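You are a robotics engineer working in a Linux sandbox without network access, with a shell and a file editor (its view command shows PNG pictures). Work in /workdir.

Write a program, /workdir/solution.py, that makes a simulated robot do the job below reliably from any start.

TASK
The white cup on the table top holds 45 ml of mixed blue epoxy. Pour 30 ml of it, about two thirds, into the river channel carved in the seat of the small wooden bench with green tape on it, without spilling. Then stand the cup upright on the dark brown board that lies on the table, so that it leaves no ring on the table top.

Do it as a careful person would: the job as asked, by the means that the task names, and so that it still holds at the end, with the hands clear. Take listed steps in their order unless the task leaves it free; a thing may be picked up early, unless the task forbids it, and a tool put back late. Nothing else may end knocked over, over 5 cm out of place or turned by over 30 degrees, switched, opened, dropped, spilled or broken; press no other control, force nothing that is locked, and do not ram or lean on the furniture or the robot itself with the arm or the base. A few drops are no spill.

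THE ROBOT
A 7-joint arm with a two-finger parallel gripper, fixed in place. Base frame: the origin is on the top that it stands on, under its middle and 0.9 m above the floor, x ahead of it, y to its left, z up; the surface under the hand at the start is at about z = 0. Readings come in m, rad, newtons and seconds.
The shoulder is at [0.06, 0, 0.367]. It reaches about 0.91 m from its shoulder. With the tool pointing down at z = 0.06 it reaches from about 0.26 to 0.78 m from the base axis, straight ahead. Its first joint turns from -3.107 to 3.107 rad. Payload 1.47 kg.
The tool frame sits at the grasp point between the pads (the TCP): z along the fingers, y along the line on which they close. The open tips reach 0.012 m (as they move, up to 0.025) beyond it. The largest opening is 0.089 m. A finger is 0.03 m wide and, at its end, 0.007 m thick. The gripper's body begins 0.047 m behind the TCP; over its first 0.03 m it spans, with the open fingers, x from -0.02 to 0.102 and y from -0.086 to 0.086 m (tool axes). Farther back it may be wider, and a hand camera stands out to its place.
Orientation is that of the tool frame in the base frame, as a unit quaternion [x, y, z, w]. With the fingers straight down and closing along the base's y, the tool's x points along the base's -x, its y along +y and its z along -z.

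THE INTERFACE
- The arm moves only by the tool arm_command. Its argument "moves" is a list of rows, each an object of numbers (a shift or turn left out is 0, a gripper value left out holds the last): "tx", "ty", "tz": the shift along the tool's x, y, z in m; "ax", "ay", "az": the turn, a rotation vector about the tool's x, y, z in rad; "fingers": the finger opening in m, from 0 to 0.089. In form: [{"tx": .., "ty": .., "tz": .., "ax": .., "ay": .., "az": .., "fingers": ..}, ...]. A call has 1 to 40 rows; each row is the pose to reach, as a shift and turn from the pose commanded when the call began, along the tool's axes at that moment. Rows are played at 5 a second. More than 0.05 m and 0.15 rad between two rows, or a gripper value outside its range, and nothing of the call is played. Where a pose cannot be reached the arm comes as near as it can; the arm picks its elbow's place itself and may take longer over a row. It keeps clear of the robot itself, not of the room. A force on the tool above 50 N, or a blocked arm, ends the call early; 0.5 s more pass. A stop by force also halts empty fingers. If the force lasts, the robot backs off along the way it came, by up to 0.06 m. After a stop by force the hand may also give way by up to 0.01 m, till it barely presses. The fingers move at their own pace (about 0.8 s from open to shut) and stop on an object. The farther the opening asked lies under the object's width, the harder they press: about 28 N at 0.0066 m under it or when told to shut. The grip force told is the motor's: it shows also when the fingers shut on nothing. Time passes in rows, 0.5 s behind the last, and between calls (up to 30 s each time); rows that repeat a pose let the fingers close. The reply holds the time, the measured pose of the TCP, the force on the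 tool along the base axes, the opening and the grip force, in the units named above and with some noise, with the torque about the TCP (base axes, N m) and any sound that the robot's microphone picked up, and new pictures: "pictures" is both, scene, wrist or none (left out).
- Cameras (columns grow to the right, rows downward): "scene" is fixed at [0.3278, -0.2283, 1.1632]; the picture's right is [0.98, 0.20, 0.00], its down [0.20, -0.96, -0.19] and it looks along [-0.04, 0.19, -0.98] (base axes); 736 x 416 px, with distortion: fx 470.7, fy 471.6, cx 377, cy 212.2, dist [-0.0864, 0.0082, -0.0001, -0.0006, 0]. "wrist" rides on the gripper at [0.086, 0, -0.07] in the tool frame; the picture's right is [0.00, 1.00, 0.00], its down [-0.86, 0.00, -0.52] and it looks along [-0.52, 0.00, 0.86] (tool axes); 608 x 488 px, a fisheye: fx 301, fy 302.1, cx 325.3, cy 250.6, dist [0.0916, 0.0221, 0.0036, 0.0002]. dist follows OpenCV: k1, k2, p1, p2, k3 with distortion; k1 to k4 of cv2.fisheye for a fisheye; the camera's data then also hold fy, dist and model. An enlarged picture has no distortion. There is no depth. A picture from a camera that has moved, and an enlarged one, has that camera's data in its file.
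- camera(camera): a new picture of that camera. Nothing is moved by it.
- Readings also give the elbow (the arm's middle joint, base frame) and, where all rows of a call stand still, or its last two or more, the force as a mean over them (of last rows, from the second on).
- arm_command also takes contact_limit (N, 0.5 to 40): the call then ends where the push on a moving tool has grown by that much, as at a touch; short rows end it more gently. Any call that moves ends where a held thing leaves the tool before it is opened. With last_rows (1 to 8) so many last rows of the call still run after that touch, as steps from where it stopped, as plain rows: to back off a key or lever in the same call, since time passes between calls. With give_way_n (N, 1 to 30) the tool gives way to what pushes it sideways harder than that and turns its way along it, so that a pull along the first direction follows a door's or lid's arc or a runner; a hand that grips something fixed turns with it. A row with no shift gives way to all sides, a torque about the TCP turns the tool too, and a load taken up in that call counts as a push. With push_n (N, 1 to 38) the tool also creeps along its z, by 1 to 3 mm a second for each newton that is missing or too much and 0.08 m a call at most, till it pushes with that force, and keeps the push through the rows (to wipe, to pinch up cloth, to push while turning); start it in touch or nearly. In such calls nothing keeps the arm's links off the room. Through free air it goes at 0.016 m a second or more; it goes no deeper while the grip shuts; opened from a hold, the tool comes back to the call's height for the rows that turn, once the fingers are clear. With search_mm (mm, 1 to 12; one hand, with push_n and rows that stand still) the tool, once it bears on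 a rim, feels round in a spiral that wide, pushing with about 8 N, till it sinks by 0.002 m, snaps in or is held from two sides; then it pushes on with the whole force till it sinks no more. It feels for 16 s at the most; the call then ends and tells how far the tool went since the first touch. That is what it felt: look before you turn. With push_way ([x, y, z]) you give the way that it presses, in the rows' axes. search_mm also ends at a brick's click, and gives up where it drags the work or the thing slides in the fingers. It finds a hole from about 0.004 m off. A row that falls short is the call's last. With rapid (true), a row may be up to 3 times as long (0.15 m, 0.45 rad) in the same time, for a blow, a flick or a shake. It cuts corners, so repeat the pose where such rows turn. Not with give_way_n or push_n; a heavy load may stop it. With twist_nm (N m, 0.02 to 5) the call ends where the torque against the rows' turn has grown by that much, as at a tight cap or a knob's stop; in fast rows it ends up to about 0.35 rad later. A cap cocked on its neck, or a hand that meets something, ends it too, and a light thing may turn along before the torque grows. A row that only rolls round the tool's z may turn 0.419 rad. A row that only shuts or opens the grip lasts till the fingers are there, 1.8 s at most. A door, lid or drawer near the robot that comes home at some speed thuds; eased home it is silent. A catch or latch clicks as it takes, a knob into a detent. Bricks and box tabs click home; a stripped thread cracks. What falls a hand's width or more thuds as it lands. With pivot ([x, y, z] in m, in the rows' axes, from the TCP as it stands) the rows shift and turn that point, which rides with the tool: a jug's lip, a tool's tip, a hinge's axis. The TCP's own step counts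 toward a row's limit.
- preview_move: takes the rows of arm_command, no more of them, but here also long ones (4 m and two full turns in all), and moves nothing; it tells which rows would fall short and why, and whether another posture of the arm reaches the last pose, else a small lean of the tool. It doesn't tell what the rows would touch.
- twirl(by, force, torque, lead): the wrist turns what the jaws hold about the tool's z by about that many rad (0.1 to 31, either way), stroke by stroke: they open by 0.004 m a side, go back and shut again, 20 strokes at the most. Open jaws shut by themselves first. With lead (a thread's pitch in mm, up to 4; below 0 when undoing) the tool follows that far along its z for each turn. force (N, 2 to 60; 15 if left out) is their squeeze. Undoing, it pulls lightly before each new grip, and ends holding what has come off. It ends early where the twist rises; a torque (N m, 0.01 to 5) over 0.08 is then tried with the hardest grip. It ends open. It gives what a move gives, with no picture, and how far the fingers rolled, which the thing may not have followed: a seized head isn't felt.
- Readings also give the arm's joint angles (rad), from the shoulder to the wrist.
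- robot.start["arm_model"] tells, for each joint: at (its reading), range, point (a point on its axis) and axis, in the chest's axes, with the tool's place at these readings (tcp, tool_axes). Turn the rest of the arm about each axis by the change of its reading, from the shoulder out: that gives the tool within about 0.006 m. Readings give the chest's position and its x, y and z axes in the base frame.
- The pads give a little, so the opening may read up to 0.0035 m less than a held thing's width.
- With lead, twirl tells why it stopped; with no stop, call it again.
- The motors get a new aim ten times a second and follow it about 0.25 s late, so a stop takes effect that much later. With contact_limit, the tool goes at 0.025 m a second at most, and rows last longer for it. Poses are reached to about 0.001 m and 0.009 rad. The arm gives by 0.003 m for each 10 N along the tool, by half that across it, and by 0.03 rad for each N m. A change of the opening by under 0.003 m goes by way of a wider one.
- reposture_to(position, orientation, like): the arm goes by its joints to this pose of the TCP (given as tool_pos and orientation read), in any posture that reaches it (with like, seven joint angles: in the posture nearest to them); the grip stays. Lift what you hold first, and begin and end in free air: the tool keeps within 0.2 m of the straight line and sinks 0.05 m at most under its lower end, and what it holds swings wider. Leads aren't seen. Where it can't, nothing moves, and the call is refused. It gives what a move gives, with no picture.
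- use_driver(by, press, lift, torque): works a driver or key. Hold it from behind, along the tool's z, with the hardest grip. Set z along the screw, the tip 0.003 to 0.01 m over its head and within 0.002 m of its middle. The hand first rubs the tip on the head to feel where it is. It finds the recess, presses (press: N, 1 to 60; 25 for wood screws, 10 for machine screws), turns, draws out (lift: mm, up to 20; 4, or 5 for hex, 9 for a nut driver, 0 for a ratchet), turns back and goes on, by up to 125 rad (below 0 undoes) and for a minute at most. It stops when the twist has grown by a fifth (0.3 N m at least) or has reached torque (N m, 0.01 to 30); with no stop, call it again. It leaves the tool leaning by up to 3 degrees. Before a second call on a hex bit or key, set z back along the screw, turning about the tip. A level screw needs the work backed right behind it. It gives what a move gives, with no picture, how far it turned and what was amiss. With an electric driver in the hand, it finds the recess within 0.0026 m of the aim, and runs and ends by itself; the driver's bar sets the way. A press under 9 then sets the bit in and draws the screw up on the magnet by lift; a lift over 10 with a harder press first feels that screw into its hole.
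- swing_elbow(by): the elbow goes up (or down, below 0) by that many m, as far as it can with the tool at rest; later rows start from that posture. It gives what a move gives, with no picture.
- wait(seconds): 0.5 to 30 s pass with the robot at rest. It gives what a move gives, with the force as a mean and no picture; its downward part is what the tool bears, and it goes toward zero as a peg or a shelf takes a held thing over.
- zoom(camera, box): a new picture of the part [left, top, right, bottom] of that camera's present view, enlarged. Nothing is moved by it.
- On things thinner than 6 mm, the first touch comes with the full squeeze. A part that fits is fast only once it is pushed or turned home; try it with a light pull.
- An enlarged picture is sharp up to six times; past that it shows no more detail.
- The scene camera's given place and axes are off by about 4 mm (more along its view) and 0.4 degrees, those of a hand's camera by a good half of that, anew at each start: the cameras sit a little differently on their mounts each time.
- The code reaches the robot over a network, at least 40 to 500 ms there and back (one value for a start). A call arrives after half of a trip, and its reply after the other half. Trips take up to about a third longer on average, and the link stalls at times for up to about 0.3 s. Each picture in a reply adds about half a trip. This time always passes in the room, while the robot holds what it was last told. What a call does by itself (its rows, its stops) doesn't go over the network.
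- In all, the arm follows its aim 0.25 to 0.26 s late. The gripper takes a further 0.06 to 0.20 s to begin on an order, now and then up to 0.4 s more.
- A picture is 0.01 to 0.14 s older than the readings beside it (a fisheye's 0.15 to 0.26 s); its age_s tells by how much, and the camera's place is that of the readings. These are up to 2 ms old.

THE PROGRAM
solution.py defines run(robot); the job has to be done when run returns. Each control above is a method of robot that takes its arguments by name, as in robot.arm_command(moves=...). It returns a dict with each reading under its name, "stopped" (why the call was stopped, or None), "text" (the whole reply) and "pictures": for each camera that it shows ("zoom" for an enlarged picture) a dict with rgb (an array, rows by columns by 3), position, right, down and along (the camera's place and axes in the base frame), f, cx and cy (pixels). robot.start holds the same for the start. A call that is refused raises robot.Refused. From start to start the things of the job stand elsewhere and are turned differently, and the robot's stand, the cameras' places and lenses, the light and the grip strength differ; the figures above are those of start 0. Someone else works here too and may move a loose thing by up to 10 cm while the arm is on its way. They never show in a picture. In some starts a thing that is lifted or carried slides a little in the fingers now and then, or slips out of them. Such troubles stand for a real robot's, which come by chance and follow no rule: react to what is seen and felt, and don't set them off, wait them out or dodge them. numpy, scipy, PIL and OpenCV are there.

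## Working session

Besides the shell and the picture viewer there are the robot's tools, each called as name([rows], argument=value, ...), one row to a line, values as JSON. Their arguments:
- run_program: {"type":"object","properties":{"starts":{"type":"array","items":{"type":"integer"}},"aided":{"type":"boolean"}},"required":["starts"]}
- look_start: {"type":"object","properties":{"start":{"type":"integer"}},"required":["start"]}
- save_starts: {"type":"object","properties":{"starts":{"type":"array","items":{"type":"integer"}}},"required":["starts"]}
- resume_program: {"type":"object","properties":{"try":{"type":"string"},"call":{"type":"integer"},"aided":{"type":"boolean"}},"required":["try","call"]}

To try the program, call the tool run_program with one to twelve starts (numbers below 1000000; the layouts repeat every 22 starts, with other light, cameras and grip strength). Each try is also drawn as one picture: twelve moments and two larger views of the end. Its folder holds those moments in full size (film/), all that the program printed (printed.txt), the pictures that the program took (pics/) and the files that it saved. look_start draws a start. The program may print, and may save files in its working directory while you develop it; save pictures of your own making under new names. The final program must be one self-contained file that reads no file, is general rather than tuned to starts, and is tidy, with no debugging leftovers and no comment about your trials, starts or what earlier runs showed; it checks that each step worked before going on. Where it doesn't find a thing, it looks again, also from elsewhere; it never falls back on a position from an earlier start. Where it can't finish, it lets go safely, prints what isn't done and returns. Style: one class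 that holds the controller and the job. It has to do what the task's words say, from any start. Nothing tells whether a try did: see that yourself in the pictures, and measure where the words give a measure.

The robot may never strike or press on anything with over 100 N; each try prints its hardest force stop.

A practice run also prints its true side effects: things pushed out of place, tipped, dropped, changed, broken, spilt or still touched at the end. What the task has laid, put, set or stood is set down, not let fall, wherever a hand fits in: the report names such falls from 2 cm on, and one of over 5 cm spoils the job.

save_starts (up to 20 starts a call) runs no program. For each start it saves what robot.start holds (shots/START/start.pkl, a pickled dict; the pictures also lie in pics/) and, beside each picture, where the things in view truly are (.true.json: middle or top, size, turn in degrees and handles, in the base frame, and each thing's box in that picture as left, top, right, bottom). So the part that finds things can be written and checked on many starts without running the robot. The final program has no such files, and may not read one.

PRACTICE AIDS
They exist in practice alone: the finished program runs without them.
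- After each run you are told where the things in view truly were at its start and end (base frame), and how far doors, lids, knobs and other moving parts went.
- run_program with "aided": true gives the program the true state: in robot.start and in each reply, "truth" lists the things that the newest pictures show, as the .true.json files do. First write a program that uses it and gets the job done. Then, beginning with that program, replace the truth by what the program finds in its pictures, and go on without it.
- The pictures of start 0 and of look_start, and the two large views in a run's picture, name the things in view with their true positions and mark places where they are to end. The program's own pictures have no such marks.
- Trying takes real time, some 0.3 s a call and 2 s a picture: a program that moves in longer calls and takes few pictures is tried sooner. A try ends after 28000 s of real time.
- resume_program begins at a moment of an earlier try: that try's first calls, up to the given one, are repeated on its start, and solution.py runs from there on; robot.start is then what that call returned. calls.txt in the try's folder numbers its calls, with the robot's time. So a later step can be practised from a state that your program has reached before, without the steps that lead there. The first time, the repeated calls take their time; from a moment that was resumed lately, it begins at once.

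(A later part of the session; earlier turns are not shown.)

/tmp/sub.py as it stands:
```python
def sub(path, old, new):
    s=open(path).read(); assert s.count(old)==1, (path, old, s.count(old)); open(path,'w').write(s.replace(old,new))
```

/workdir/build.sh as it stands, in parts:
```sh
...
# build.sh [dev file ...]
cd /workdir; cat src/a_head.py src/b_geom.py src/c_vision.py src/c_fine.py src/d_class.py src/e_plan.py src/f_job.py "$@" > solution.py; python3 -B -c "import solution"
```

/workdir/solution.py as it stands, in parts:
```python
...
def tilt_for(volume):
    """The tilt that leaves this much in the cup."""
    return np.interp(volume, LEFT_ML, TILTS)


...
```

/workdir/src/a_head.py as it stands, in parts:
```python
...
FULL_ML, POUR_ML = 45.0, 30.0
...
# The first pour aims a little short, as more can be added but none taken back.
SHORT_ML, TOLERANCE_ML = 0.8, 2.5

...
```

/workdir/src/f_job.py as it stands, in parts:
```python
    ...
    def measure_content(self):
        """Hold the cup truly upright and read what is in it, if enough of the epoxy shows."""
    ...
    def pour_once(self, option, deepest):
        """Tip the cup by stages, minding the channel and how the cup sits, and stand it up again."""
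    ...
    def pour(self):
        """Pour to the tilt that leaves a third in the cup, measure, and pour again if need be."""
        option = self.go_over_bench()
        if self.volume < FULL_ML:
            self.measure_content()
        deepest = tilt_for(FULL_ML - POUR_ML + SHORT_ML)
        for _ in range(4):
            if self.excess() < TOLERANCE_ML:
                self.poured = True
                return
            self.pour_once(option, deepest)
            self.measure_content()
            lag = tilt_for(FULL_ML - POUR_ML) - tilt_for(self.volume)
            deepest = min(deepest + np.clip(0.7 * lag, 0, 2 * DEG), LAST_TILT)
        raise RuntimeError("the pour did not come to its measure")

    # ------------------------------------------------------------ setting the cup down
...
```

```bash
cd /workdir; cat src/c_fine.py src/e_plan.py
```

```text
# ---------------------------------------------------------------- fitting outlines

def best_mix(response, step, patterns, amounts):
    """The mix of patterns of offsets that collects most response across an outline.

    `response` has a row for each point of the outline and a column for each offset. Also gives
    each point's column for that mix. What the outline leaves open stays near zero.
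    """
    mixes = np.stack(np.meshgrid(*amounts), -1).reshape(-1, len(amounts))
    middle, scores = response.shape[1] // 2, -100 * np.linalg.norm(mixes, axis=1)
    for row, pattern in zip(response, patterns / step):
        scores += row.take(np.rint(mixes @ pattern).astype(int) + middle, mode="clip")
    mix = mixes[scores.argmax()]
    return mix, np.clip(np.rint(patterns @ mix / step).astype(int) + middle, 0, 2 * middle)


def fit_outline(view, place, points, normals, heights, respond):
    """Move a guessed place until an outline lies on its edges in the picture.

    Gives the place, and for each point of the outline whether it is in sight and on an edge.
    """
    step, lever = 0.0005, 0.15
    local = points[:, None] + normals[:, None] * steps(0.05, step)[:, None]
    rows = np.arange(len(points))
    for reach, cell in ((0.024, 0.002), (0.004, 0.0005)):
        across = on_thing(place, local, heights[:, None])
        seen = ndimage.minimum_filter1d(visible(view, across), 13)
        response = respond(sample(view, blur(view["log"], 0.6), across)) * seen
        turning = (points[:, 0] * normals[:, 1] - points[:, 1] * normals[:, 0]) / lever
        mix, columns = best_mix(ndimage.gaussian_filter1d(response, 0.7 * cell / step), step,
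                                np.column_stack([normals, turning]),
                                (steps(reach, cell), steps(reach, cell), steps(0.7 * reach, cell)))
        place = np.r_[on_thing(place, mix[:2], 0)[:2], place[2] + mix[2] / lever]
    return place, seen[rows, columns], ndimage.maximum_filter1d(response, 7)[rows, columns] > 0.45


def sides(profiles, width):
    """The mean of so many samples on the inner side of each offset, and on its outer side."""
    means = ndimage.uniform_filter1d(profiles, width, 1)
    return np.roll(means, width // 2 + 1, 1), np.roll(means, -(width // 2 + 1), 1)


def fit_bench(view, place, least):
    """The bench's place from the edges of its seat and channel; None unless so many points fit."""
    points, normals = outline(SEAT_HALF)
    count = len(points)
    line, run = along_channel(np.linspace(0.08, 0.92, 35))
    for side in (-1, 1):
        outward = heading(run + side * np.pi / 2)[:, :2]
        points, normals = np.vstack([points, line + CHANNEL_HALF * outward]), np.vstack([normals, outward])

    def respond(log):
        inner, outer = sides(log[:count], 5)
        change = np.linalg.norm(inner - outer, axis=-1)
        seat = change / (change + 0.12) * ramp(inner[..., 0] - inner[..., 2], 0.12, 0.22)
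        inner, outer = sides(log[count:], 13)
        paler = (outer - inner).mean(-1).clip(0)
        return np.vstack([seat, paler / (paler + 0.1) * ramp(outer[..., 0] - outer[..., 2], 0.12, 0.22)])

    place, seen, found = fit_outline(view, place, points, normals, np.full(len(points), SEAT_HEIGHT), respond)
    seat, channel = (found[part].sum() / max(seen[part].sum(), least / 2)
                     for part in (slice(count), slice(count, None)))
    return place if seat > 0.5 and channel > 0.7 and found.sum() >= least else None


def fit_board(view, place, least):
    """The board's place from its outline on the table or floor; None unless so many points fit."""
    points, normals = outline(BOARD_HALF)
    to_eye = rotate(about_z(-place[2]), view["position"] - on_thing(place, points, 0))
    heights = np.where((to_eye[:, :2] * normals).sum(1) > 0, 0.001, BOARD_HEIGHT)

    def respond(log):
        inner, outer = sides(log, 5)
        paler = (outer - inner)[..., 2].clip(0)
        inner, outer = sides(log[..., 0] - log[..., 2], 13)
        browner = (inner - outer).clip(0)
        return np.maximum(paler / (paler + 0.25), browner / (browner + 0.22)) * ramp(browner, 0.04, 0.14)

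    place, seen, found = fit_outline(view, place, points, normals, heights, respond)
    return place if found.sum() >= max(0.65 * seen.sum(), least) else None


def camera_error(view, position, orientation):
    """A score, and how far the hand's camera is off its given place by the open fingers' outline."""
    points, normals = [], []
    for side in (-1, 1):
        corners = position + FINGER_EDGE * (1, side, 1) @ orientation.T
        for begin, end in zip(corners, corners[1:]):
            points.append(np.linspace(begin, end, 11)[1:-1])
            normals.append(side * np.cross(points[-1] - view["position"], end - begin))
    points, normals = np.vstack(points), unit(np.vstack(normals))
    light, step, error = blur(view["log"], 0.7).max(-1), 0.0001, np.zeros(3)
    for reach, cell in ((0.012, 0.001), (0.0016, 0.0002)):
        across = (points - error)[:, None] + normals[:, None] * steps(0.018, step)[:, None]
        inner, outer = sides(sample(view, light, across), 9)
        paler = (outer - inner).clip(0)
        response = paler / (paler + 0.7) * (1 - ramp(inner, np.log(60), np.log(110)))
        mix, columns = best_mix(ndimage.gaussian_filter1d(response, 0.7 * cell / step), step,
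                                -normals, [steps(reach, cell)] * 3)
        error = error + mix
    return response[np.arange(len(points)), columns].mean(), error @ orientation


def trace_ring(view, middle, attitude, radius, reach, slack, respond):
    """Lines of sight to a nearly round edge: within reach of a guessed middle, and slack of a radius."""
    angles = np.arange(120) * 3 * DEG
    ways = heading(angles) @ attitude.T
    patterns = np.stack([np.cos(angles), np.sin(angles), 1 + 0 * angles, np.cos(2 * angles)], 1)
    step = 0.0001
    offsets = steps(min(reach + 1.5 * slack + 0.01, 0.9 * radius), step)
    for shift, cell, widen in ((reach, 0.0008, 3), (0.0012, 0.0003, 1)):
        across = middle + ways[:, None] * (radius + offsets)[:, None]
        response = respond(across)
        mix, columns = best_mix(ndimage.gaussian_filter1d(response, widen), step, patterns, (
            steps(shift, cell), steps(shift, cell), steps(slack, cell), steps(slack / 2, cell)))
        middle = middle + attitude[:, :2] @ mix[:2]
    near = np.where(abs(np.arange(len(offsets)) - columns[:, None]) <= 7, response, 0)
    rows = np.flatnonzero(near.max(1) > 0.4)
    return unit(across[rows, near[rows].argmax(1)] - view["position"])


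def trace_pool(view, middle, attitude, radius, reach, slack):
    """Lines of sight to the edge of the epoxy, where blue gives way to the paler wall."""
    log = blur(view["log"], 0.7)

    def respond(across):
        red, _, blue = np.moveaxis(sample(view, log, across), -1, 0)
        rise = ndimage.gaussian_filter1d(ndimage.grey_opening(red, (1, 15)), 1.2, order=1).clip(0)
        blueness = ndimage.maximum_filter1d(blue - red, 13)
        return (rise / (rise + 0.05) * ramp(np.roll(blueness, 8, 1), 0.4, 0.6)
                * (1 - ramp(np.roll(blueness, -11, 1), 0.5, 0.7)))

    return trace_ring(view, middle, attitude, radius, reach, slack, respond)


def trace_rim(view, middle, attitude, reach, slack):
    """Lines of sight to the rim's outer edge, known by the edges of the lip just inside it."""
    log = blur(view["log"], 0.8)

    def respond(across):
        slope = abs(ndimage.gaussian_filter1d(sample(view, log, across), 1.5, 1, order=1)).mean(-1)
        edges, columns = slope / (slope + 0.01), np.arange(across.shape[1])
        outward, sights = across[:, 1] - across[:, 0], across - view["position"]
        step = np.linalg.norm(outward[0])
        slant = (sights * outward[:, None] / step).sum(-1) / -(sights @ attitude[:, 2])
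        return sum(weight * np.take_along_axis(
            edges, np.rint(columns - (inset + depth * slant) / step).astype(int).clip(0, columns[-1]), 1)
            for inset, depth, weight in RIM_EDGES)

    return trace_ring(view, middle, attitude, RIM_RADIUS, reach, slack, respond)


def trace_ridge(view, mouth, attitude):
    """Lines of sight to the ridge inside the cup: a pale line beside a dark one, in either order."""
    light, middle = blur(view["log"], 0.6).mean(-1), mouth - RIDGE_DEPTH * attitude[:, 2]
    sights = middle + ring(RIDGE_RADIUS, 0, 120) @ attitude.T - view["position"]
    in_sight = through_mouth(view["position"], sights, mouth, attitude, 0.011)

    def respond(across):
        profiles = ndimage.gaussian_filter1d(sample(view, light, across), 0.7, 0, mode="wrap")
        crest = abs(ndimage.gaussian_filter1d(profiles, 6, order=3, truncate=5))
        return crest / (crest + 0.00005) * in_sight[:, None]

    return trace_ring(view, middle, attitude, RIDGE_RADIUS, 0.005, 0.002, respond)


def on_plane(eye, sights, point, normal):
    """Where lines of sight meet a plane, from that point of it."""
    return eye - point + sights * ((point - eye) @ normal / (sights @ normal))[:, None]


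def settle(misfit, guess, scale, scatter):
    """The values that make most misfits small against the scatter, and which misfits then are."""
    for loss in ("soft_l1", "cauchy"):
        guess = least_squares(misfit, guess, loss=loss, f_scale=scatter, x_scale=scale, gtol=None).x
    return guess, abs(misfit(guess)) < 2.5 * scatter


def fit_circle(eye, sights, middle, radius, least):
    """The shift that lays a level circle on lines of sight; None unless so many of them fit."""
    def misfit(shift):
        return off_circle(eye, sights, middle + np.r_[shift, 0], np.eye(3), radius, 0)

    if len(sights) < least:
        return None
    shift, close = settle(misfit, np.zeros(2), 0.001, 0.0008)
    return np.r_[shift, 0] if close.sum() >= least else None


def through_mouth(eye, sights, mouth, attitude, margin):
    """Which lines of sight pass into the cup, by this margin inside its rim."""
    return np.linalg.norm(on_plane(eye, sights, mouth, attitude[:, 2]), axis=1) < RIM_RADIUS - margin


def off_circle(eye, sights, middle, attitude, radius, oval):
    """How far lines of sight miss a circle round the cup, which is narrower along y by `oval`."""
    flat = on_plane(eye, sights, middle, attitude[:, 2]) @ attitude
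    return np.hypot(flat[:, 0], flat[:, 1] / (1 - oval)) - radius


def fit_cup(view, foot, attitude, oval):
    """How many points of the rim fit, and the cup's foot and attitude near a guessed pose.

    The rim alone gives a first pose, from which the faint ridge can be told.
    """
    def misfit(x):
        turned = attitude @ turn(np.r_[x[3:], 0])
        inner = mouth + x[:3] - RIDGE_DEPTH * turned[:, 2]
        return np.r_[off_circle(eye, rim, mouth + x[:3], turned, RIM_RADIUS, oval),
                     0.5 * off_circle(eye, ridge, inner, turned, RIDGE_RADIUS, oval)]

    eye, mouth, ridge = view["position"], foot + CUP_HEIGHT * attitude[:, 2], np.zeros((0, 3))
    for reach, slack, with_ridge in ((0.012, 0.007, False), (0.003, 0.003, False), (0.002, 0.003, True)):
        rim = trace_rim(view, mouth, attitude, reach, slack)
        if len(rim) < 40:
            return 0, foot, attitude
        if with_ridge:
            ridge = trace_ridge(view, mouth, attitude)
        x, close = settle(misfit, np.zeros(5), (0.001, 0.001, 0.001, 0.003, 0.003), 0.00025)
        if abs(x[3:]).max() > 0.35:
            return 0, foot, attitude
        mouth, attitude = mouth + x[:3], attitude @ turn(np.r_[x[3:], 0])
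    return close[:len(rim)].sum(), mouth - CUP_HEIGHT * attitude[:, 2], attitude


def track_cup(view, foot, attitude, oval):
    """The cup's foot and attitude, where it was or slid toward the finger tips; None if unclear."""
    best = (65, None, None)
    for slide in ((0, 0, 0), (0.01, 0, -0.003), (0.018, 0, -0.009), (-0.008, 0, 0), (0, 0, -0.015),
                  (0, 0, -0.03)):
        best = max(best, fit_cup(view, foot + attitude @ slide, attitude, oval), key=lambda fit: fit[0])
        if best[0] > 100:
            break
    return None if best[1] is None else best[1:]


def fit_pool(view, foot, attitude, oval, volume):
    """The content of the upright cup from the epoxy's seeming size, and how many points fit."""
    def misfit(x):
        level, radius = pool_of(x[2])
        return off_circle(view["position"], sights, foot + attitude @ np.r_[x[:2], level], attitude, radius, oval)

    level, radius = pool_of(volume)
    sights = trace_pool(view, foot + level * attitude[:, 2], attitude, radius, 0.008, 0.006)
    sights = sights[through_mouth(view["position"], sights, foot + CUP_HEIGHT * attitude[:, 2], attitude, 0.0045)]
    if len(sights) < 20:
        return volume, 0
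    x, close = settle(misfit, np.r_[0, 0, volume], (0.001, 0.001, 3), 0.00015)
    return x[2], close.sum()

    # ------------------------------------------------------------ planning

    def posture_cost(self, joints, hand, cup_place=None):
        """How tight these postures are against limits and things; infinite where they touch."""
        middles, radii = body_balls(self.arm, joints, hand)
        owner = np.r_[self.arm["owner"], np.full(len(hand), 6)]
        moving, link, far = owner > 0, (owner > 0) & (owner < 6), (owner > 3)

        def gap(distance, part):
            return (distance(middles[:, part]) - radii[part]).min(1)

        def apart(first, second):
            offsets = middles[:, first, None] - middles[:, None, second]
            return (np.linalg.norm(offsets, axis=-1) - radii[first, None] - radii[second]).min((1, 2))

        def things(points):
            distance = np.full(points.shape[:-1], 1.0)
            if self.bench is not None:
                distance = box_distance(points, self.bench, SEAT_HALF + 0.003, SEAT_HEIGHT + 0.003)
            return distance

        def stand(points):
            return np.minimum.reduce([box_distance(points, *PLATE),
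                                      post_distance(points, MAST, 0.03, 0, 0.8),
                                      post_distance(points, MAST, 0.08, 0.78, 0.95)])

        def clutter(points):
            cells = np.moveaxis((points - ROOM_CORNER) / ROOM_CELL, -1, 0)
            return ndimage.map_coordinates(self.clutter, cells, order=1, mode="nearest")

        links, table = gap(things, link), gap(lambda p: p[..., 2] - BOARD_HEIGHT, link)
        if cup_place is not None:
            links = np.minimum(links, gap(
                lambda p: post_distance(p, cup_place, RIM_RADIUS, 0, cup_place[2] + CUP_HEIGHT + 0.01), link))
        fingers = gap(things, owner == 6)
        bare = (owner == 6) & (np.arange(len(owner)) < len(self.arm["owner"]) + len(HAND))
        itself = np.minimum.reduce([gap(stand, moving), apart(far, owner < 2),
                                    apart(bare, (owner > 1) & (owner < 5))])
        limit = np.minimum(joints - self.arm["limits"][:, 0], self.arm["limits"][:, 1] - joints).min(1)
        bend = joints[:, 3] - STRAIGHT_ELBOW
        loose = gap(clutter, link | bare)
        leeway = np.minimum.reduce([(np.minimum(links, table) - 0.012) / 0.01, (fingers - 0.008) / 0.005,
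                                    itself / 0.008, (limit - 0.04) / 0.12, (bend - 0.08) / 0.08])
        cost = (4 * shortfall(links, 0.07) + 0.3 * shortfall(links, 0.17) + 2 * shortfall(fingers, 0.035)
                + 2 * shortfall(itself, 0.04) + 1.5 * shortfall(limit, 0.35) + shortfall(bend, 0.6)
                + shortfall(loose, 0.03) + 2 * shortfall(table, 0.045) + 2 * shortfall(leeway, 1))
        return np.where(leeway > 0, cost, np.inf)

    def follow(self, joints, path, hand, cup_place=None):
        """Play candidate paths on the arm's model. Gives the last postures and each path's cost."""
        count, steps = path[0].shape[:2]
        joints = np.array(np.broadcast_to(joints, (count, 7)))
        worst, travel = np.zeros(count), np.zeros(count)
        for step in range(steps):
            alive = np.flatnonzero(np.isfinite(worst))
            if not len(alive):
                break
            moved = joints[alive]
            for _ in range(4):
                motion, error = step_toward(self.arm, moved, path[0][alive, step], path[1][alive, step])
                moved = moved + motion
            stride = abs(moved - joints[alive]).max(1)
            cost = self.posture_cost(moved, hand, cup_place) + 4 * np.maximum(stride - 0.35, 0)
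            worst[alive] = np.maximum(worst[alive], np.where(error < 0.002, cost, np.inf))
            travel[alive] += stride
            joints[alive] = moved
        return joints, worst + 0.05 * travel

    def grasp_options(self):
        """Ways to take the cup, the best for each pitch first, with the postures that they need."""
        shoulder = self.arm["points"][0]
        foot = self.cup
        bearing = np.arctan2(*(foot - shoulder)[1::-1])
        seeds = np.array([(bearing - swing / 2, 0.5, swing, 1.8, roll, flex, 0)
                          for swing in (-1, 0, 1)
                          for roll, flex in ((0, -0.3), (-1.6, 0.9), (1.6, 0.9), (-1.3, -0.8),
                                             (1.3, -0.8), (0, 1.5))])
        facing = np.repeat(bearing + np.arange(-180, 180, 15) * DEG, len(seeds))
        feet = np.tile(foot, (len(facing), 1))
        options = []
        for pitch in PITCHES:
            hold = hold_at(pitch)
            leave = leave_path(hold, feet, facing)
            joints = np.tile(seeds, (len(facing) // len(seeds), 1))
            for _ in range(40):
                motion, error = step_toward(self.arm, joints, leave[0][:, 0], leave[1][:, 0], 1e-3)
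                joints = wrap(joints + motion)
            good = np.flatnonzero(error < 0.001)
            above, going = self.follow(joints[good], (leave[0][good], leave[1][good]), HAND, foot)
            lift = lift_path(hold, feet[good], facing[good], np.linspace(foot[2] + 0.02, CARRY_HEIGHT, 6))
            lifted, lifting = self.follow(joints[good], lift, hand_with_cup(hold))
            coming = np.max([self.posture_cost(self.joints + share * (above - self.joints), HAND, foot)
                             for share in np.linspace(0.15, 0.85, 6)], 0)
            costs = (going + 0.5 * lifting + 8 * (pitch - PITCHES[0]) + 0.2 * np.minimum(coming, 10)
                     + 0.01 * abs(above - self.joints).sum(1)
                     + 3 * sum(abs(above - posture).max(1) < 0.4 for posture in self.rejected))
            options += [{"cost": cost, "pitch": pitch, "facing": face, "above": a, "lifted": b}
                        for cost, face, a, b in zip(costs, facing[good], above, lifted)
                        if np.isfinite(cost)]
        distinct = []
        for option in sorted(options, key=lambda option: option["cost"]):
            peers = [other for other in distinct if other["pitch"] == option["pitch"]]
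            if all(abs(option["lifted"] - other["lifted"]).max() > 0.35 for other in peers):
                distinct.append({**option, "rank": len(peers)})
        return sorted(distinct, key=lambda option: option["rank"])

    def pour_options(self, joints, hold, foot, facing, coarse=False):
        """Ways to pour from this carrying pose, best first."""
        shares = (0.2, 0.35, 0.52, 0.7) if coarse else (0.14, 0.2, 0.28, 0.36, 0.44, 0.52, 0.62, 0.72, 0.8)
        share, way, side = (a.ravel() for a in np.meshgrid(
            shares, np.arange(0, 360, 20 if coarse else 10) * DEG, (-POUR_SIDE, POUR_SIDE)))
        local, run = along_channel(share)
        target = on_thing(self.bench, local, SEAT_HEIGHT)
        way = way + self.bench[2] + run
        tilt = tilt_path(hold, target, way, way - side, np.linspace(0, LAST_TILT, 8))
        wrists = tilt[0] - WRIST_LENGTH * tilt[1][..., 2] - self.arm["points"][0]
        near = np.flatnonzero(np.linalg.norm(wrists, axis=-1).max(1) < WRIST_REACH)
        share, way, side, run, target = (a[near] for a in (share, way, side, run, target))
        over = target - RIM_RADIUS * heading(way) + (CARRY_HEIGHT - SEAT_HEIGHT) * UP
        hand = hand_with_cup(hold)
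        carry = carry_path(hold, self.arm["points"][0], foot, facing, over, way - side)
        upright, carrying = self.follow(joints, carry, hand)
        good = np.flatnonzero(np.isfinite(carrying))
        costs = np.full(len(near), np.inf)
        costs[good] = carrying[good] + self.follow(
            upright[good], (tilt[0][near[good]], tilt[1][near[good]]), hand)[1]
        costs += 3 * (share - 0.48) ** 2 + 0.25 * np.sin(way - self.bench[2] - run) ** 2
        return [{"cost": costs[i], "share": share[i], "way": way[i], "facing": way[i] - side[i],
                 "foot": over[i], "upright": upright[i]}
                for i in np.argsort(costs)[:12] if np.isfinite(costs[i])]

    def standing_costs(self, joints, hold, foot, facing, spots, to_facings):
        """The cost of carrying the cup to each spot, standing it there and leaving it."""
        over, lean = spots * (1, 1, 0) + CARRY_HEIGHT * UP, lean_for(hold)
        steep = tool_for(hold, 0, turn(lean))
        down = join(carry_path(hold, self.arm["points"][0], foot, facing, over, to_facings, lean),
                    lift_path(steep, spots, to_facings, np.linspace(CARRY_HEIGHT, spots[0, 2] - 0.004, 7)))
        standing, costs = self.follow(joints, down, hand_with_cup(hold))
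        good = np.flatnonzero(np.isfinite(costs))
        costs[good] += 0.5 * self.follow(
            standing[good], leave_path(steep, spots[good], to_facings[good]), HAND)[1]
        return costs

    def place_options(self, joints, hold, foot, facing, coarse=False):
        """Ways to stand the cup on the board from this carrying pose, best first."""
        along, to_facing = (a.ravel() for a in np.meshgrid(
            np.linspace(-0.14, 0.14, 5 if coarse else 15), np.arange(0, 360, 15) * DEG))
        spots = on_thing(self.board, np.stack([along, 0 * along], -1), BOARD_HEIGHT)
        over = spots + (CARRY_HEIGHT - BOARD_HEIGHT) * UP
        costs = (self.standing_costs(joints, hold, foot, facing, spots, to_facing)
                 + 30 * along ** 2 + 0.3 * np.cos(to_facing - self.board[2]) ** 2)
        return [{"cost": costs[i], "facing": to_facing[i], "foot": over[i]}
                for i in np.argsort(costs)[:12] if np.isfinite(costs[i])]

    def plan_grasps(self):
        """Grasps from which the pour and the setting down can follow, best first."""
        plans = []
        for grasp in self.grasp_options()[:30]:
            best = min((plan["total"] for plan in plans), default=np.inf)
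            if grasp["rank"] >= 2 and best < 2.5 or grasp["rank"] >= 4 and plans:
                break
            hold, lifted = hold_at(grasp["pitch"]), np.r_[self.cup[:2], CARRY_HEIGHT]
            if self.poured:
                pours = [{"cost": 0, "upright": grasp["lifted"], "foot": lifted, "facing": grasp["facing"]}]
            else:
                pours = self.pour_options(grasp["lifted"], hold, lifted, grasp["facing"], coarse=True)
            for pour in pours[:2]:
                places = self.place_options(pour["upright"], hold, pour["foot"], pour["facing"], coarse=True)
                if places:
                    plans.append({**grasp, "total": grasp["cost"] + pour["cost"] + places[0]["cost"],
                                  "pour": pour, "place": places[0]})
                    break
        return sorted(plans, key=lambda plan: plan["total"])
```

```bash
cd /workdir; cat dev/h1.py dev/x13.py; ls dev; ls runs | tail -5; ls runs/034* | head -30
```

```text
# ---- development hooks
import pickle, time, traceback
SAY = open('say.txt', 'w') if __name__ != 'solution' or __import__('os').getcwd() != '/workdir' else None


class Spy:
    loud = True

    def __init__(self, robot):
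        self.robot, self.start, self.Refused, self.truth, self.n, self.t = robot, robot.start, robot.Refused, {}, 0, 0
        self.log, self.gap, self.name = open('log.txt', 'w'), 1, 'start'
        self.note(robot.start)

    def note(self, r):
        for t in r.get('truth') or []:
            self.truth[t['name']] = t
        self.t = r.get('time_s', self.t)
        for l in r.get('text', '').split('\n'):
            if 'heard' in l: print('   !!', self.n, l)
        if 'finger_gap' in r:
            if self.log: self.log.write(f"{self.n} {self.t} {self.name} gap {r['finger_gap']} f {r['grip_force']} pos {r['tool_pos']} F {r['ft_force']} {[(t['centre'], t['tilt']) for t in r.get('truth') or [] if 'cup' in t['name']]}\n"); self.log.flush()
            if self.loud and 0.05 < r['finger_gap'] < self.gap - 0.00055 < 0.08 and self.name != 'grip': print('   !! slide', self.n, self.t, self.gap, r['finger_gap'], r['grip_force'])
            self.gap = r['finger_gap']
        if self.loud and r.get('stopped') and 'as much as was asked' not in r['stopped']: print('   !! stopped', self.n, r['stopped'][:60])

    def __getattr__(self, name):
        def call(**k):
            self.n += 1; self.name = 'grip' if 'fingers' in k.get('moves', [{}])[0] else name
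            r = getattr(self.robot, name)(**k)
            self.note(r)
            return r
        return call


def _err(j):
    T = j.robot.truth; o = ''
    def e(p, t, per):
        d = rotate(about_z(-t[2]), np.r_[(p - t)[:2], 0]) * 1000
        return f"{d[0]:.1f} {d[1]:.1f} {wrap(per * (p[2] - t[2])) / per / DEG:.1f}"
    if 'mixing cup' in T:
        t = T['mixing cup']
        if j.hold is not None:
            f, a = j.cup_pose(); o += f" held {np.round((f + a[:, 2] * .047 - t['centre']) * 1000, 1)} tilt {np.degrees(np.arccos(min(a[2, 2], 1))):.1f}/{t['tilt']}"
        elif j.cup is not None:
            o += f" cup {np.round((j.cup + UP * .047 - t['centre']) * 1000, 1)}"
    if 'model bench' in T and j.bench is not None:
        t = T['model bench']; o += ' bench ' + e(j.bench, np.r_[t['centre'][:2], t['yaw'] * DEG], 1)
    if 'walnut offcut' in T and j.board is not None:
        t = T['walnut offcut']; o += ' board ' + e(j.board, np.r_[t['centre'][:2], (t['yaw'] + 90) * DEG], 2)
    return o


POOLS = []; _fit_pool = fit_pool
def fit_pool(*a):
    r = _fit_pool(*a); POOLS.append((round(float(r[0]), 1), int(r[1]))); return r


class Dev(EpoxyJob):
    def say(self, what):
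        print(f"[{self.robot.n:3d} {self.robot.t:6.1f}] {what} | gap {self.reply['finger_gap']} f {self.reply['grip_force']} |{_err(self)}", file=SAY, flush=True)

    def look(self, camera, box=None):
        v = super().look(camera, box)
        pickle.dump({'view': {k: x for k, x in v.items() if k not in ('log', 'clear')}, 'pos': self.position, 'R': self.orientation, 'q': self.joints,
                     'hold': self.hold, 'bench': self.bench, 'board': self.board, 'cup': self.cup, 'volume': self.volume, 'truth': dict(self.robot.truth), 'force': self.reply['grip_force'], 'camera': camera, 'box': box},
                    open(f'v{self.robot.n:03d}.pkl', 'wb'))
        return v

    def look_round(self, *n):
        super().look_round(*n); self.say(f'look_round {n} lost {self.lost} cam {self.wrist_fit[0]:.2f} {np.round(self.wrist_fit[1] * 1000, 1)}')

    def go_above_cup(self):
        p = super().go_above_cup()
        self.say(f"above total {p['total']:.2f} cost {p['cost']:.2f} pitch {p['pitch'] / DEG:.0f} facing {p['facing'] / DEG:.0f} dq {np.round(self.joints - p['above'], 2)}"); return p

    def centre_cup(self):
        old = self.cup; self.cup = c = super().centre_cup(); self.say('centre_cup'); self.cup = old; return c

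    def gauge_cup(self):
        try:
            r = super().gauge_cup()
        except CupUnclear:
            print('   !! unclear', self.robot.n); self.say('unclear'); raise
        self.say(f"gauge hold {np.round(self.hold[0] * 1000, 1)} up {np.round(self.hold[1][2], 3)}"); return r

    def grip(self, opening):
        g = self.reply['finger_gap'], self.reply['grip_force']
        super().grip(opening); self.say(f'grip {opening:.4f}')
        if opening < SHUT: print('   !! tighten', self.robot.n, g, f'{opening:.4f}', self.reply['finger_gap'], self.reply['grip_force'])

    def recheck(self, name, view):
        n = self.robot.n; old = getattr(self, name)
        super().recheck(name, view); self.say(f"recheck {name} {'wrist' if n == self.robot.n else 'hidden' if old is getattr(self, name) else 'scene'}")

    def measure_content(self):
        v = self.volume
        super().measure_content(); self.say(f'VOLUME {v:.1f} -> {self.volume:.1f}')
        print(f'   volume law {v:.1f} -> {self.volume:.1f} reading {POOLS[-1:]}'); POOLS.clear()

    def go_over_bench(self):
        o = super().go_over_bench()
        self.say(f"over cost {o['cost']:.2f} share {o['share']} side {(o['way'] - o['facing']) / DEG:.0f} dq {np.round(self.joints - o['upright'], 2)}"); return o

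    def tilt(self, option, start, end, swing):
        super().tilt(option, start, end, swing)
        if swing < 0.01: self.say(f'tilt {end / DEG:.1f}')

    def set_down(self, spot):
        self.say(f'set_down {np.round(spot, 4)}'); super().set_down(spot); self.say('down')

    def right_cup(self):
        print('   at', [f'{f.name}:{f.lineno}' for f in traceback.extract_tb(__import__('sys').exc_info()[2])]); super().right_cup(); self.say('recovered')


def run(robot):
    j = Dev(Spy(robot)); j.run(); j.say('end')


class Level(Dev):
    def level(self, guess):
        home = self.position, self.orientation
        facing = np.arctan2(self.orientation[1, 2], self.orientation[0, 2])
        R = about_z(facing) @ hold_at(52 * DEG)[1]
        p = self.cup + 0.26 * UP - R @ (0.086, 0, -0.07)
        sh = np.linspace(0, 1, 8)
        path = home[0] + sh[:, None] * (p - home[0]), Slerp([0, 1], Rotation.from_matrix([home[1], R]))(sh).as_matrix()
        if not np.isfinite(self.follow(self.joints, (path[0][None], path[1][None]), HAND, self.cup)[1][0]):
            return None
        self.try_move(path); self.pause(0.5)
        view = self.look('wrist')
        close = self.look_closer(view, self.cup + ring(0.04, pool_of(guess)[0]))
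        r, n = fit_pool(close, self.cup, np.eye(3), 0, guess)
        self.try_move((path[0][::-1], path[1][::-1]))
        return round(r, 1), n

    def close_on_cup(self, hold, facing):
        super().close_on_cup(hold, facing)

    def stand_cup(self):
        super().stand_cup()
        print('LEVEL', self.level(self.volume), f'own {self.volume:.1f}')


def run(robot):
    j = Level(Spy(robot)); j.run(); j.say('end')
base.py
cam.py
exp_pour1.py
h1.py
kin.py
lib.py
mont.py
snaps.py
t1.py
t10.py
t11.py
t12.py
t13.py
t14.py
t15.py
t16.py
t17.py
t18.py
t19.py
t2.py
t20.py
t21.py
t22.py
t23.py
t24.py
t25.py
t3.py
t30.py
t31.py
t32.py
t33.py
t34.py
t35.py
t36.py
t37.py
t38.py
t39.py
t4.py
t40.py
t41.py
t42.py
t43.py
t44.py
t45.py
t46.py
t5.py
t6.py
t7.py
t8.py
t9.py
tile.py
tp.py
x1.py
x10.py
x11.py
x12.py
x13.py
x2.py
x3.py
x4.py
x5.py
x6.py
x7.py
x8.py
x9.py
034_start32
034_start36
034_start37
034_start38
034_start39
runs/034_start11:
calls.txt
film
film.png
log.txt
pics
printed.txt
say.txt
solution.py
v001.pkl
v002.pkl
v004.pkl
v005.pkl
v007.pkl
v008.pkl
v010.pkl
v015.pkl
v016.pkl
v017.pkl
v019.pkl
v020.pkl
v021.pkl
v023.pkl
v026.pkl
v030.pkl
v033.pkl
v038.pkl
v039.pkl
v040.pkl
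v041.pkl
```

```bash
cd /workdir; for d in runs/034_*; do echo $d; cat $d/printed.txt; done; cat runs/034_start36/say.txt; df -h . | tail -1
```

```text
runs/034_start11
   volume law 14.4 -> 15.1 reading [(15.8, 82)]
LEVEL (np.float64(15.8), np.int64(120)) own 15.1
Poured about 30 ml into the channel.
The cup stands on the board.
runs/034_start13
   volume law 14.6 -> 14.8 reading [(15.1, 70)]
LEVEL (np.float64(15.6), np.int64(114)) own 14.8
Poured about 30 ml into the channel.
The cup stands on the board.
runs/034_start18
   volume law 12.4 -> 13.5 reading [(14.6, 80)]
   !! slide 52 124.5 0.0774 0.0766 2.6
LEVEL (np.float64(16.1), np.int64(119)) own 13.5
Poured about 31 ml into the channel.
The cup stands on the board.
runs/034_start19
   volume law 15.9 -> 15.8 reading [(15.6, 77)]
LEVEL (np.float64(16.8), np.int64(109)) own 15.8
Poured about 29 ml into the channel.
The cup stands on the board.
runs/034_start21
   volume law 15.8 -> 16.5 reading [(17.2, 87)]
LEVEL (np.float64(17.4), np.int64(120)) own 16.5
Poured about 28 ml into the channel.
The cup stands on the board.
runs/034_start28
   !! slide 37 105.0 0.0771 0.0765 2.1
   volume law 16.9 -> 16.7 reading [(16.5, 72)]
LEVEL (np.float64(16.0), np.int64(119)) own 16.7
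Poured about 28 ml into the channel.
The cup stands on the board.
runs/034_start30
   volume law 14.7 -> 14.5 reading [(14.3, 78)]
LEVEL (np.float64(16.0), np.int64(120)) own 14.5
Poured about 31 ml into the channel.
The cup stands on the board.
runs/034_start32
   volume law 15.8 -> 16.1 reading [(16.4, 79)]
LEVEL (np.float64(17.7), np.int64(116)) own 16.1
Poured about 29 ml into the channel.
The cup stands on the board.
runs/034_start36
   !! stopped 27 stopped in row 4: the held thing left the tool; the commande
   volume law 21.8 -> 22.3 reading [(22.9, 74)]
   volume law 10.2 -> 10.2 reading [(8.9, 42)]
LEVEL (np.float64(9.6), np.int64(116)) own 10.2
Poured about 35 ml into the channel.
The cup stands on the board.
runs/034_start37
   volume law 16.2 -> 17.1 reading [(17.9, 79)]
LEVEL (np.float64(17.9), np.int64(120)) own 17.1
Poured about 28 ml into the channel.
The cup stands on the board.
runs/034_start38
   volume law 14.9 -> 15.0 reading [(15.1, 88)]
LEVEL (np.float64(15.9), np.int64(120)) own 15.0
Poured about 30 ml into the channel.
The cup stands on the board.
runs/034_start39
   volume law 16.4 -> 16.5 reading [(16.5, 88)]
LEVEL (np.float64(17.4), np.int64(105)) own 16.5
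Poured about 29 ml into the channel.
The cup stands on the board.
[  2    0.0] look_round ('cup', 'bench', 'board') lost set() cam 0.50 [ 1.  -0.4  0.8] | gap 0.0889 f 0.1 | cup [ 1.7  1.1 -0. ] bench 4.6 0.8 0.3 board -1.4 -1.0 0.2
[  3   13.5] above total 2.10 cost 0.29 pitch 16 facing -101 dq [ 0.   -0.03 -0.02  0.    0.02 -0.   -0.02] | gap 0.0889 f 0.1 | cup [ 1.7  1.1 -0. ] bench 4.6 0.8 0.3 board -1.4 -1.0 0.2
[  5   13.5] look_round ('cup', 'bench', 'board') lost set() cam 0.50 [ 1.  -0.4  0.8] | gap 0.0889 f 0.1 | cup [-3.   0.8 -0. ] bench 4.1 1.8 0.5 board -4.0 -0.7 0.2
[  8   21.6] centre_cup | gap 0.0889 f 0.0 | cup [-1.4  0.4 -0. ] bench 4.1 1.8 0.5 board -4.0 -0.7 0.2
[ 10   30.4] gauge hold [-9.8  0.5 59.3] up [ 0.964 -0.    -0.266] | gap 0.0889 f 0.0 | held [-0.9 -0.6 -0.7] tilt 0.5/0 bench 4.1 1.8 0.5 board -4.0 -0.7 0.2
[ 12   34.8] grip 0.0760 | gap 0.0773 f 2.2 | cup [ 2.3  0.8 -0. ] bench 4.1 1.8 0.5 board -4.0 -0.7 0.2
[ 15   39.7] gauge hold [-11.    0.9  58.2] up [ 0.961  0.    -0.275] | gap 0.0771 f 1.9 | held [-0.9 -0.7 -1.2] tilt 0.5/0 bench 4.1 1.8 0.5 board -4.0 -0.7 0.2
[ 17   39.7] look_round ('bench',) lost set() cam 0.50 [ 1.  -0.4  0.8] | gap 0.0771 f 1.9 | held [-0.9 -0.7 -0.2] tilt 0.5/0 bench 4.1 1.8 0.5 board -4.0 -0.7 0.2
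[ 20   49.3] look_round ('bench',) lost set() cam 0.50 [ 1.  -0.4  0.8] | gap 0.0771 f 1.9 | held [0.4 1.1 0. ] tilt 0.5/1 bench 4.1 1.8 0.5 board -4.0 -0.7 0.2
[ 20   49.3] over cost 1.14 share 0.52 side 90 dq [ 0.01 -0.   -0.    0.01 -0.   -0.    0.01] | gap 0.0771 f 1.9 | held [0.4 1.1 0. ] tilt 0.5/1 bench 4.1 1.8 0.5 board -4.0 -0.7 0.2
[ 21   49.3] gauge hold [-11.8   0.4  58.7] up [ 0.967  0.014 -0.256] | gap 0.0771 f 1.9 | held [ 0.2  0.2 -0.7] tilt 1.5/1 bench 4.1 1.8 0.5 board -4.0 -0.7 0.2
[ 23   57.0] gauge hold [-11.2   0.4  57.9] up [ 0.968  0.01  -0.252] | gap 0.0771 f 1.7 | held [-0.1  0.4  0.1] tilt 45.3/45 bench 4.1 1.8 0.5 board -4.0 -0.7 0.2
[ 23   57.0] recheck bench wrist | gap 0.0771 f 1.7 | held [-0.1  0.4  0.1] tilt 45.3/45 bench -0.4 1.2 0.1 board -4.0 -0.7 0.2
[ 26   61.7] gauge hold [-10.7  -0.1  57.7] up [ 0.97   0.023 -0.243] | gap 0.0771 f 2.2 | held [ 0.6 -0.6 -0.1] tilt 63.2/64 bench -0.4 1.2 0.1 board -4.0 -0.7 0.2
[ 29   79.1] tilt 77.6 | gap 0.0771 f 1.1 | held [-0.3  1.1  1.9] tilt 77.8/75 bench -0.4 1.2 0.1 board -4.0 -0.7 0.2
[ 31   80.8] gauge hold [-13.2   0.6  56.9] up [ 0.961  0.038 -0.276] | gap 0.0771 f 1.4 | held [-2.2 -1.4  2.8] tilt 77.0/75 bench -0.4 1.2 0.1 board -4.0 -0.7 0.2
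[ 32   88.3] tilt 79.6 | gap 0.0771 f 1.0 | held [-2.4 -1.3  2.2] tilt 79.6/77 bench -0.4 1.2 0.1 board -4.0 -0.7 0.2
[ 34   97.0] gauge hold [-11.   -1.2  56.2] up [ 0.971  0.074 -0.226] | gap 0.0771 f 1.3 | held [ 0.2 -0.2  0.1] tilt 77.5/77 bench -0.4 1.2 0.1 board -4.0 -0.7 0.2
[ 39  112.0] gauge hold [-10.7  -1.3  57.2] up [ 0.971  0.082 -0.223] | gap 0.0771 f 1.7 | held [-0.2  0.1 -1. ] tilt 0.7/1 bench -0.4 1.2 0.1 board -4.0 -0.7 0.2
[ 40  112.0] VOLUME 21.8 -> 22.3 | gap 0.0771 f 1.7 | held [-0.2  0.1 -1. ] tilt 0.7/1 bench -0.4 1.2 0.1 board -4.0 -0.7 0.2
[ 41  112.0] gauge hold [-10.8  -1.3  57.1] up [ 0.971  0.082 -0.223] | gap 0.0771 f 1.7 | held [-0.3  0.1 -1. ] tilt 0.7/1 bench -0.4 1.2 0.1 board -4.0 -0.7 0.2
[ 43  117.5] gauge hold [-10.8  -1.3  56. ] up [ 0.973  0.074 -0.217] | gap 0.0771 f 1.4 | held [0.  0.4 0.1] tilt 45.6/45 bench -0.4 1.2 0.1 board -4.0 -0.7 0.2
[ 43  117.5] recheck bench wrist | gap 0.0771 f 1.4 | held [0.  0.4 0.1] tilt 45.6/45 bench -0.9 1.7 0.3 board -4.0 -0.7 0.2
[ 46  126.9] gauge hold [-11.   -1.1  56.1] up [ 0.972  0.077 -0.222] | gap 0.0771 f 1.2 | held [0.1 0.  0.9] tilt 73.1/73 bench -0.9 1.7 0.3 board -4.0 -0.7 0.2
[ 47  136.3] tilt 79.4 | gap 0.0771 f 1.5 | held [ 0.  -0.8  0.5] tilt 79.2/79 bench -0.9 1.7 0.3 board -4.0 -0.7 0.2
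[ 49  138.0] gauge hold [-10.8  -0.9  56.1] up [ 0.972  0.076 -0.223] | gap 0.0771 f 2.3 | held [ 0.  -0.6  0.8] tilt 79.3/79 bench -0.9 1.7 0.3 board -4.0 -0.7 0.2
[ 50  146.1] tilt 81.4 | gap 0.0771 f 2.0 | held [ 0.2 -0.4  0.3] tilt 81.7/82 bench -0.9 1.7 0.3 board -4.0 -0.7 0.2
[ 52  154.7] gauge hold [-10.6  -1.2  55.5] up [ 0.972  0.074 -0.221] | gap 0.0771 f 1.4 | held [ 0.6 -0.8  0.1] tilt 81.7/82 bench -0.9 1.7 0.3 board -4.0 -0.7 0.2
[ 57  170.8] gauge hold [-11.2  -1.4  57.3] up [ 0.971  0.083 -0.225] | gap 0.0771 f 0.8 | held [ 0.3 -0.6 -0.8] tilt 0.3/0 bench -0.9 1.7 0.3 board -4.0 -0.7 0.2
[ 58  170.8] VOLUME 10.2 -> 10.2 | gap 0.0771 f 0.8 | held [ 0.3 -0.6 -0.8] tilt 0.3/0 bench -0.9 1.7 0.3 board -4.0 -0.7 0.2
[ 60  170.8] look_round ('board',) lost set() cam 0.50 [ 1.  -0.4  0.8] | gap 0.0771 f 0.8 | held [ 0.3 -0.6 -0.8] tilt 0.3/0 bench -0.9 1.7 0.3 board -1.5 -1.2 0.2
[ 63  182.9] look_round ('board',) lost set() cam 0.50 [ 1.  -0.4  0.8] | gap 0.0771 f 1.2 | held [ 0.  -1.1 -0.5] tilt 2.8/3 bench -0.9 1.7 0.3 board -1.2 -1.2 0.2
[ 65  188.4] gauge hold [-11.4  -0.4  57.5] up [ 0.972  0.076 -0.221] | gap 0.0771 f 1.1 | held [-1.1 -0.4 -0.7] tilt 3.0/3 bench -0.9 1.7 0.3 board -1.2 -1.2 0.2
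[ 65  188.4] recheck board wrist | gap 0.0771 f 1.1 | held [-1.1 -0.4 -0.7] tilt 3.0/3 bench -0.9 1.7 0.3 board 2.8 0.8 0.4
[ 67  191.0] gauge hold [-11.1  -0.5  57.5] up [ 0.972  0.079 -0.22 ] | gap 0.0771 f 1.6 | held [-0.7 -0.3 -0.8] tilt 3.0/3 bench -0.9 1.7 0.3 board 2.8 0.8 0.4
[ 67  191.0] recheck board wrist | gap 0.0771 f 1.6 | held [-0.7 -0.3 -0.8] tilt 3.0/3 bench -0.9 1.7 0.3 board 3.3 2.8 1.5
[ 67  191.0] set_down [0.2927 0.316  0.019 ] | gap 0.0771 f 1.6 | held [-0.7 -0.3 -0.8] tilt 3.0/3 bench -0.9 1.7 0.3 board 3.3 2.8 1.5
[ 70  196.5] gauge hold [-11.9  -0.6  57.1] up [ 0.962  0.077 -0.263] | gap 0.0771 f 1.4 | held [-0.8 -0.8 -0.5] tilt 0.5/0 bench -0.9 1.7 0.3 board 3.3 2.8 1.5
[ 71  199.7] grip 0.0890 | gap 0.0884 f 0.1 | cup [-1.  -0.5  0. ] bench -0.9 1.7 0.3 board 3.3 2.8 1.5
[ 72  202.1] down | gap 0.0884 f 0.0 | cup [-1.  -0.5  0. ] bench -0.9 1.7 0.3 board 3.3 2.8 1.5
[ 75  204.0] centre_cup | gap 0.0884 f 0.1 | cup [-1.6  0.2 -0. ] bench -0.9 1.7 0.3 board 3.3 2.8 1.5
[ 76  204.0] recheck board wrist | gap 0.0884 f 0.1 | cup [-1.6  0.2 -0. ] bench -0.9 1.7 0.3 board -0.2 1.7 0.8
[ 82  215.4] end | gap 0.0884 f 0.1 | cup [-1.6  0.2 -0. ] bench -0.9 1.7 0.3 board -0.2 1.7 0.8
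/dev/vda        252G  8.1G   74G  10% /
```

```bash
cd /workdir; cp -r src /tmp/src_v5; cat > /tmp/e1.py <<'EOF'
import sys; sys.path.insert(0,'/tmp')
from sub import sub
sub('src/f_job.py', """            self.pour_once(option, deepest)
            self.measure_content()
            lag = tilt_for(FULL_ML - POUR_ML) - tilt_for(self.volume)
            deepest""", """            self.pour_once(option, deepest)
            expected = self.volume
            self.measure_content()
            # Where more is left than the tilt should leave, the next pour goes that much deeper.
            lag = tilt_for(expected) - tilt_for(self.volume)
            deepest""")
sub('src/a_head.py', "SHORT_ML, TOLERANCE_ML = 0.8, 2.5", "SHORT_ML, TOLERANCE_ML = 0.4, 2.5")
EOF
python3 /tmp/e1.py; ./build.sh; awk 'length>100' solution.py | wc -l; awk 'length>110' solution.py | wc -l; python3 -m pyflakes solution.py 2>&1 | head; cat runs/034_start36/calls.txt | head -90 | cut -c1-150
```

```text
51
5
python3.13: No module named pyflakes
1 0.1 s camera
2 0.5 s camera
3 13.5 s reposture_to
4 13.7 s camera
5 14.0 s camera
6 21.6 s arm_command
7 21.7 s camera
8 22.4 s zoom
9 30.4 s arm_command
10 30.6 s camera
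11 32.7 s arm_command
12 34.8 s arm_command
13 36.8 s arm_command
14 39.7 s arm_command
15 39.9 s camera
16 40.7 s camera
17 41.0 s camera
18 49.3 s arm_command
19 49.5 s camera
20 49.8 s camera
21 52.9 s camera
22 57.0 s arm_command
23 57.2 s camera
24 60.6 s arm_command
25 61.7 s wait
26 61.9 s camera
27 66.5 s arm_command
28 72.8 s arm_command
29 79.1 s arm_command
30 80.8 s wait
31 80.9 s camera
32 88.3 s arm_command
33 97.0 s wait
34 97.2 s camera
35 103.3 s arm_command
36 105.5 s wait
37 109.3 s arm_command
38 112.0 s wait
39 112.2 s camera
40 113.0 s zoom
41 113.5 s camera
42 117.5 s arm_command
43 117.7 s camera
44 125.7 s arm_command
45 126.9 s wait
46 127.1 s camera
47 136.3 s arm_command
48 138.0 s wait
49 138.2 s camera
50 146.1 s arm_command
51 154.7 s wait
52 154.9 s camera
53 162.1 s arm_command
54 164.2 s wait
55 168.1 s arm_command
56 170.8 s wait
57 171.0 s camera
58 172.1 s zoom
59 172.7 s camera
60 173.1 s camera
61 182.9 s arm_command
62 183.1 s camera
63 183.4 s camera
64 188.4 s arm_command
65 188.5 s camera
66 191.0 s arm_command
67 191.2 s camera
68 193.5 s arm_command
69 196.5 s arm_command
70 196.7 s camera
71 199.7 s arm_command
72 202.1 s arm_command
73 204.0 s arm_command
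74 204.2 s camera
75 204.9 s zoom
76 205.3 s camera
77 207.8 s arm_command
78 210.5 s arm_command
79 211.7 s wait
80 211.8 s camera
81 212.3 s zoom
82 215.4 s arm_command
```

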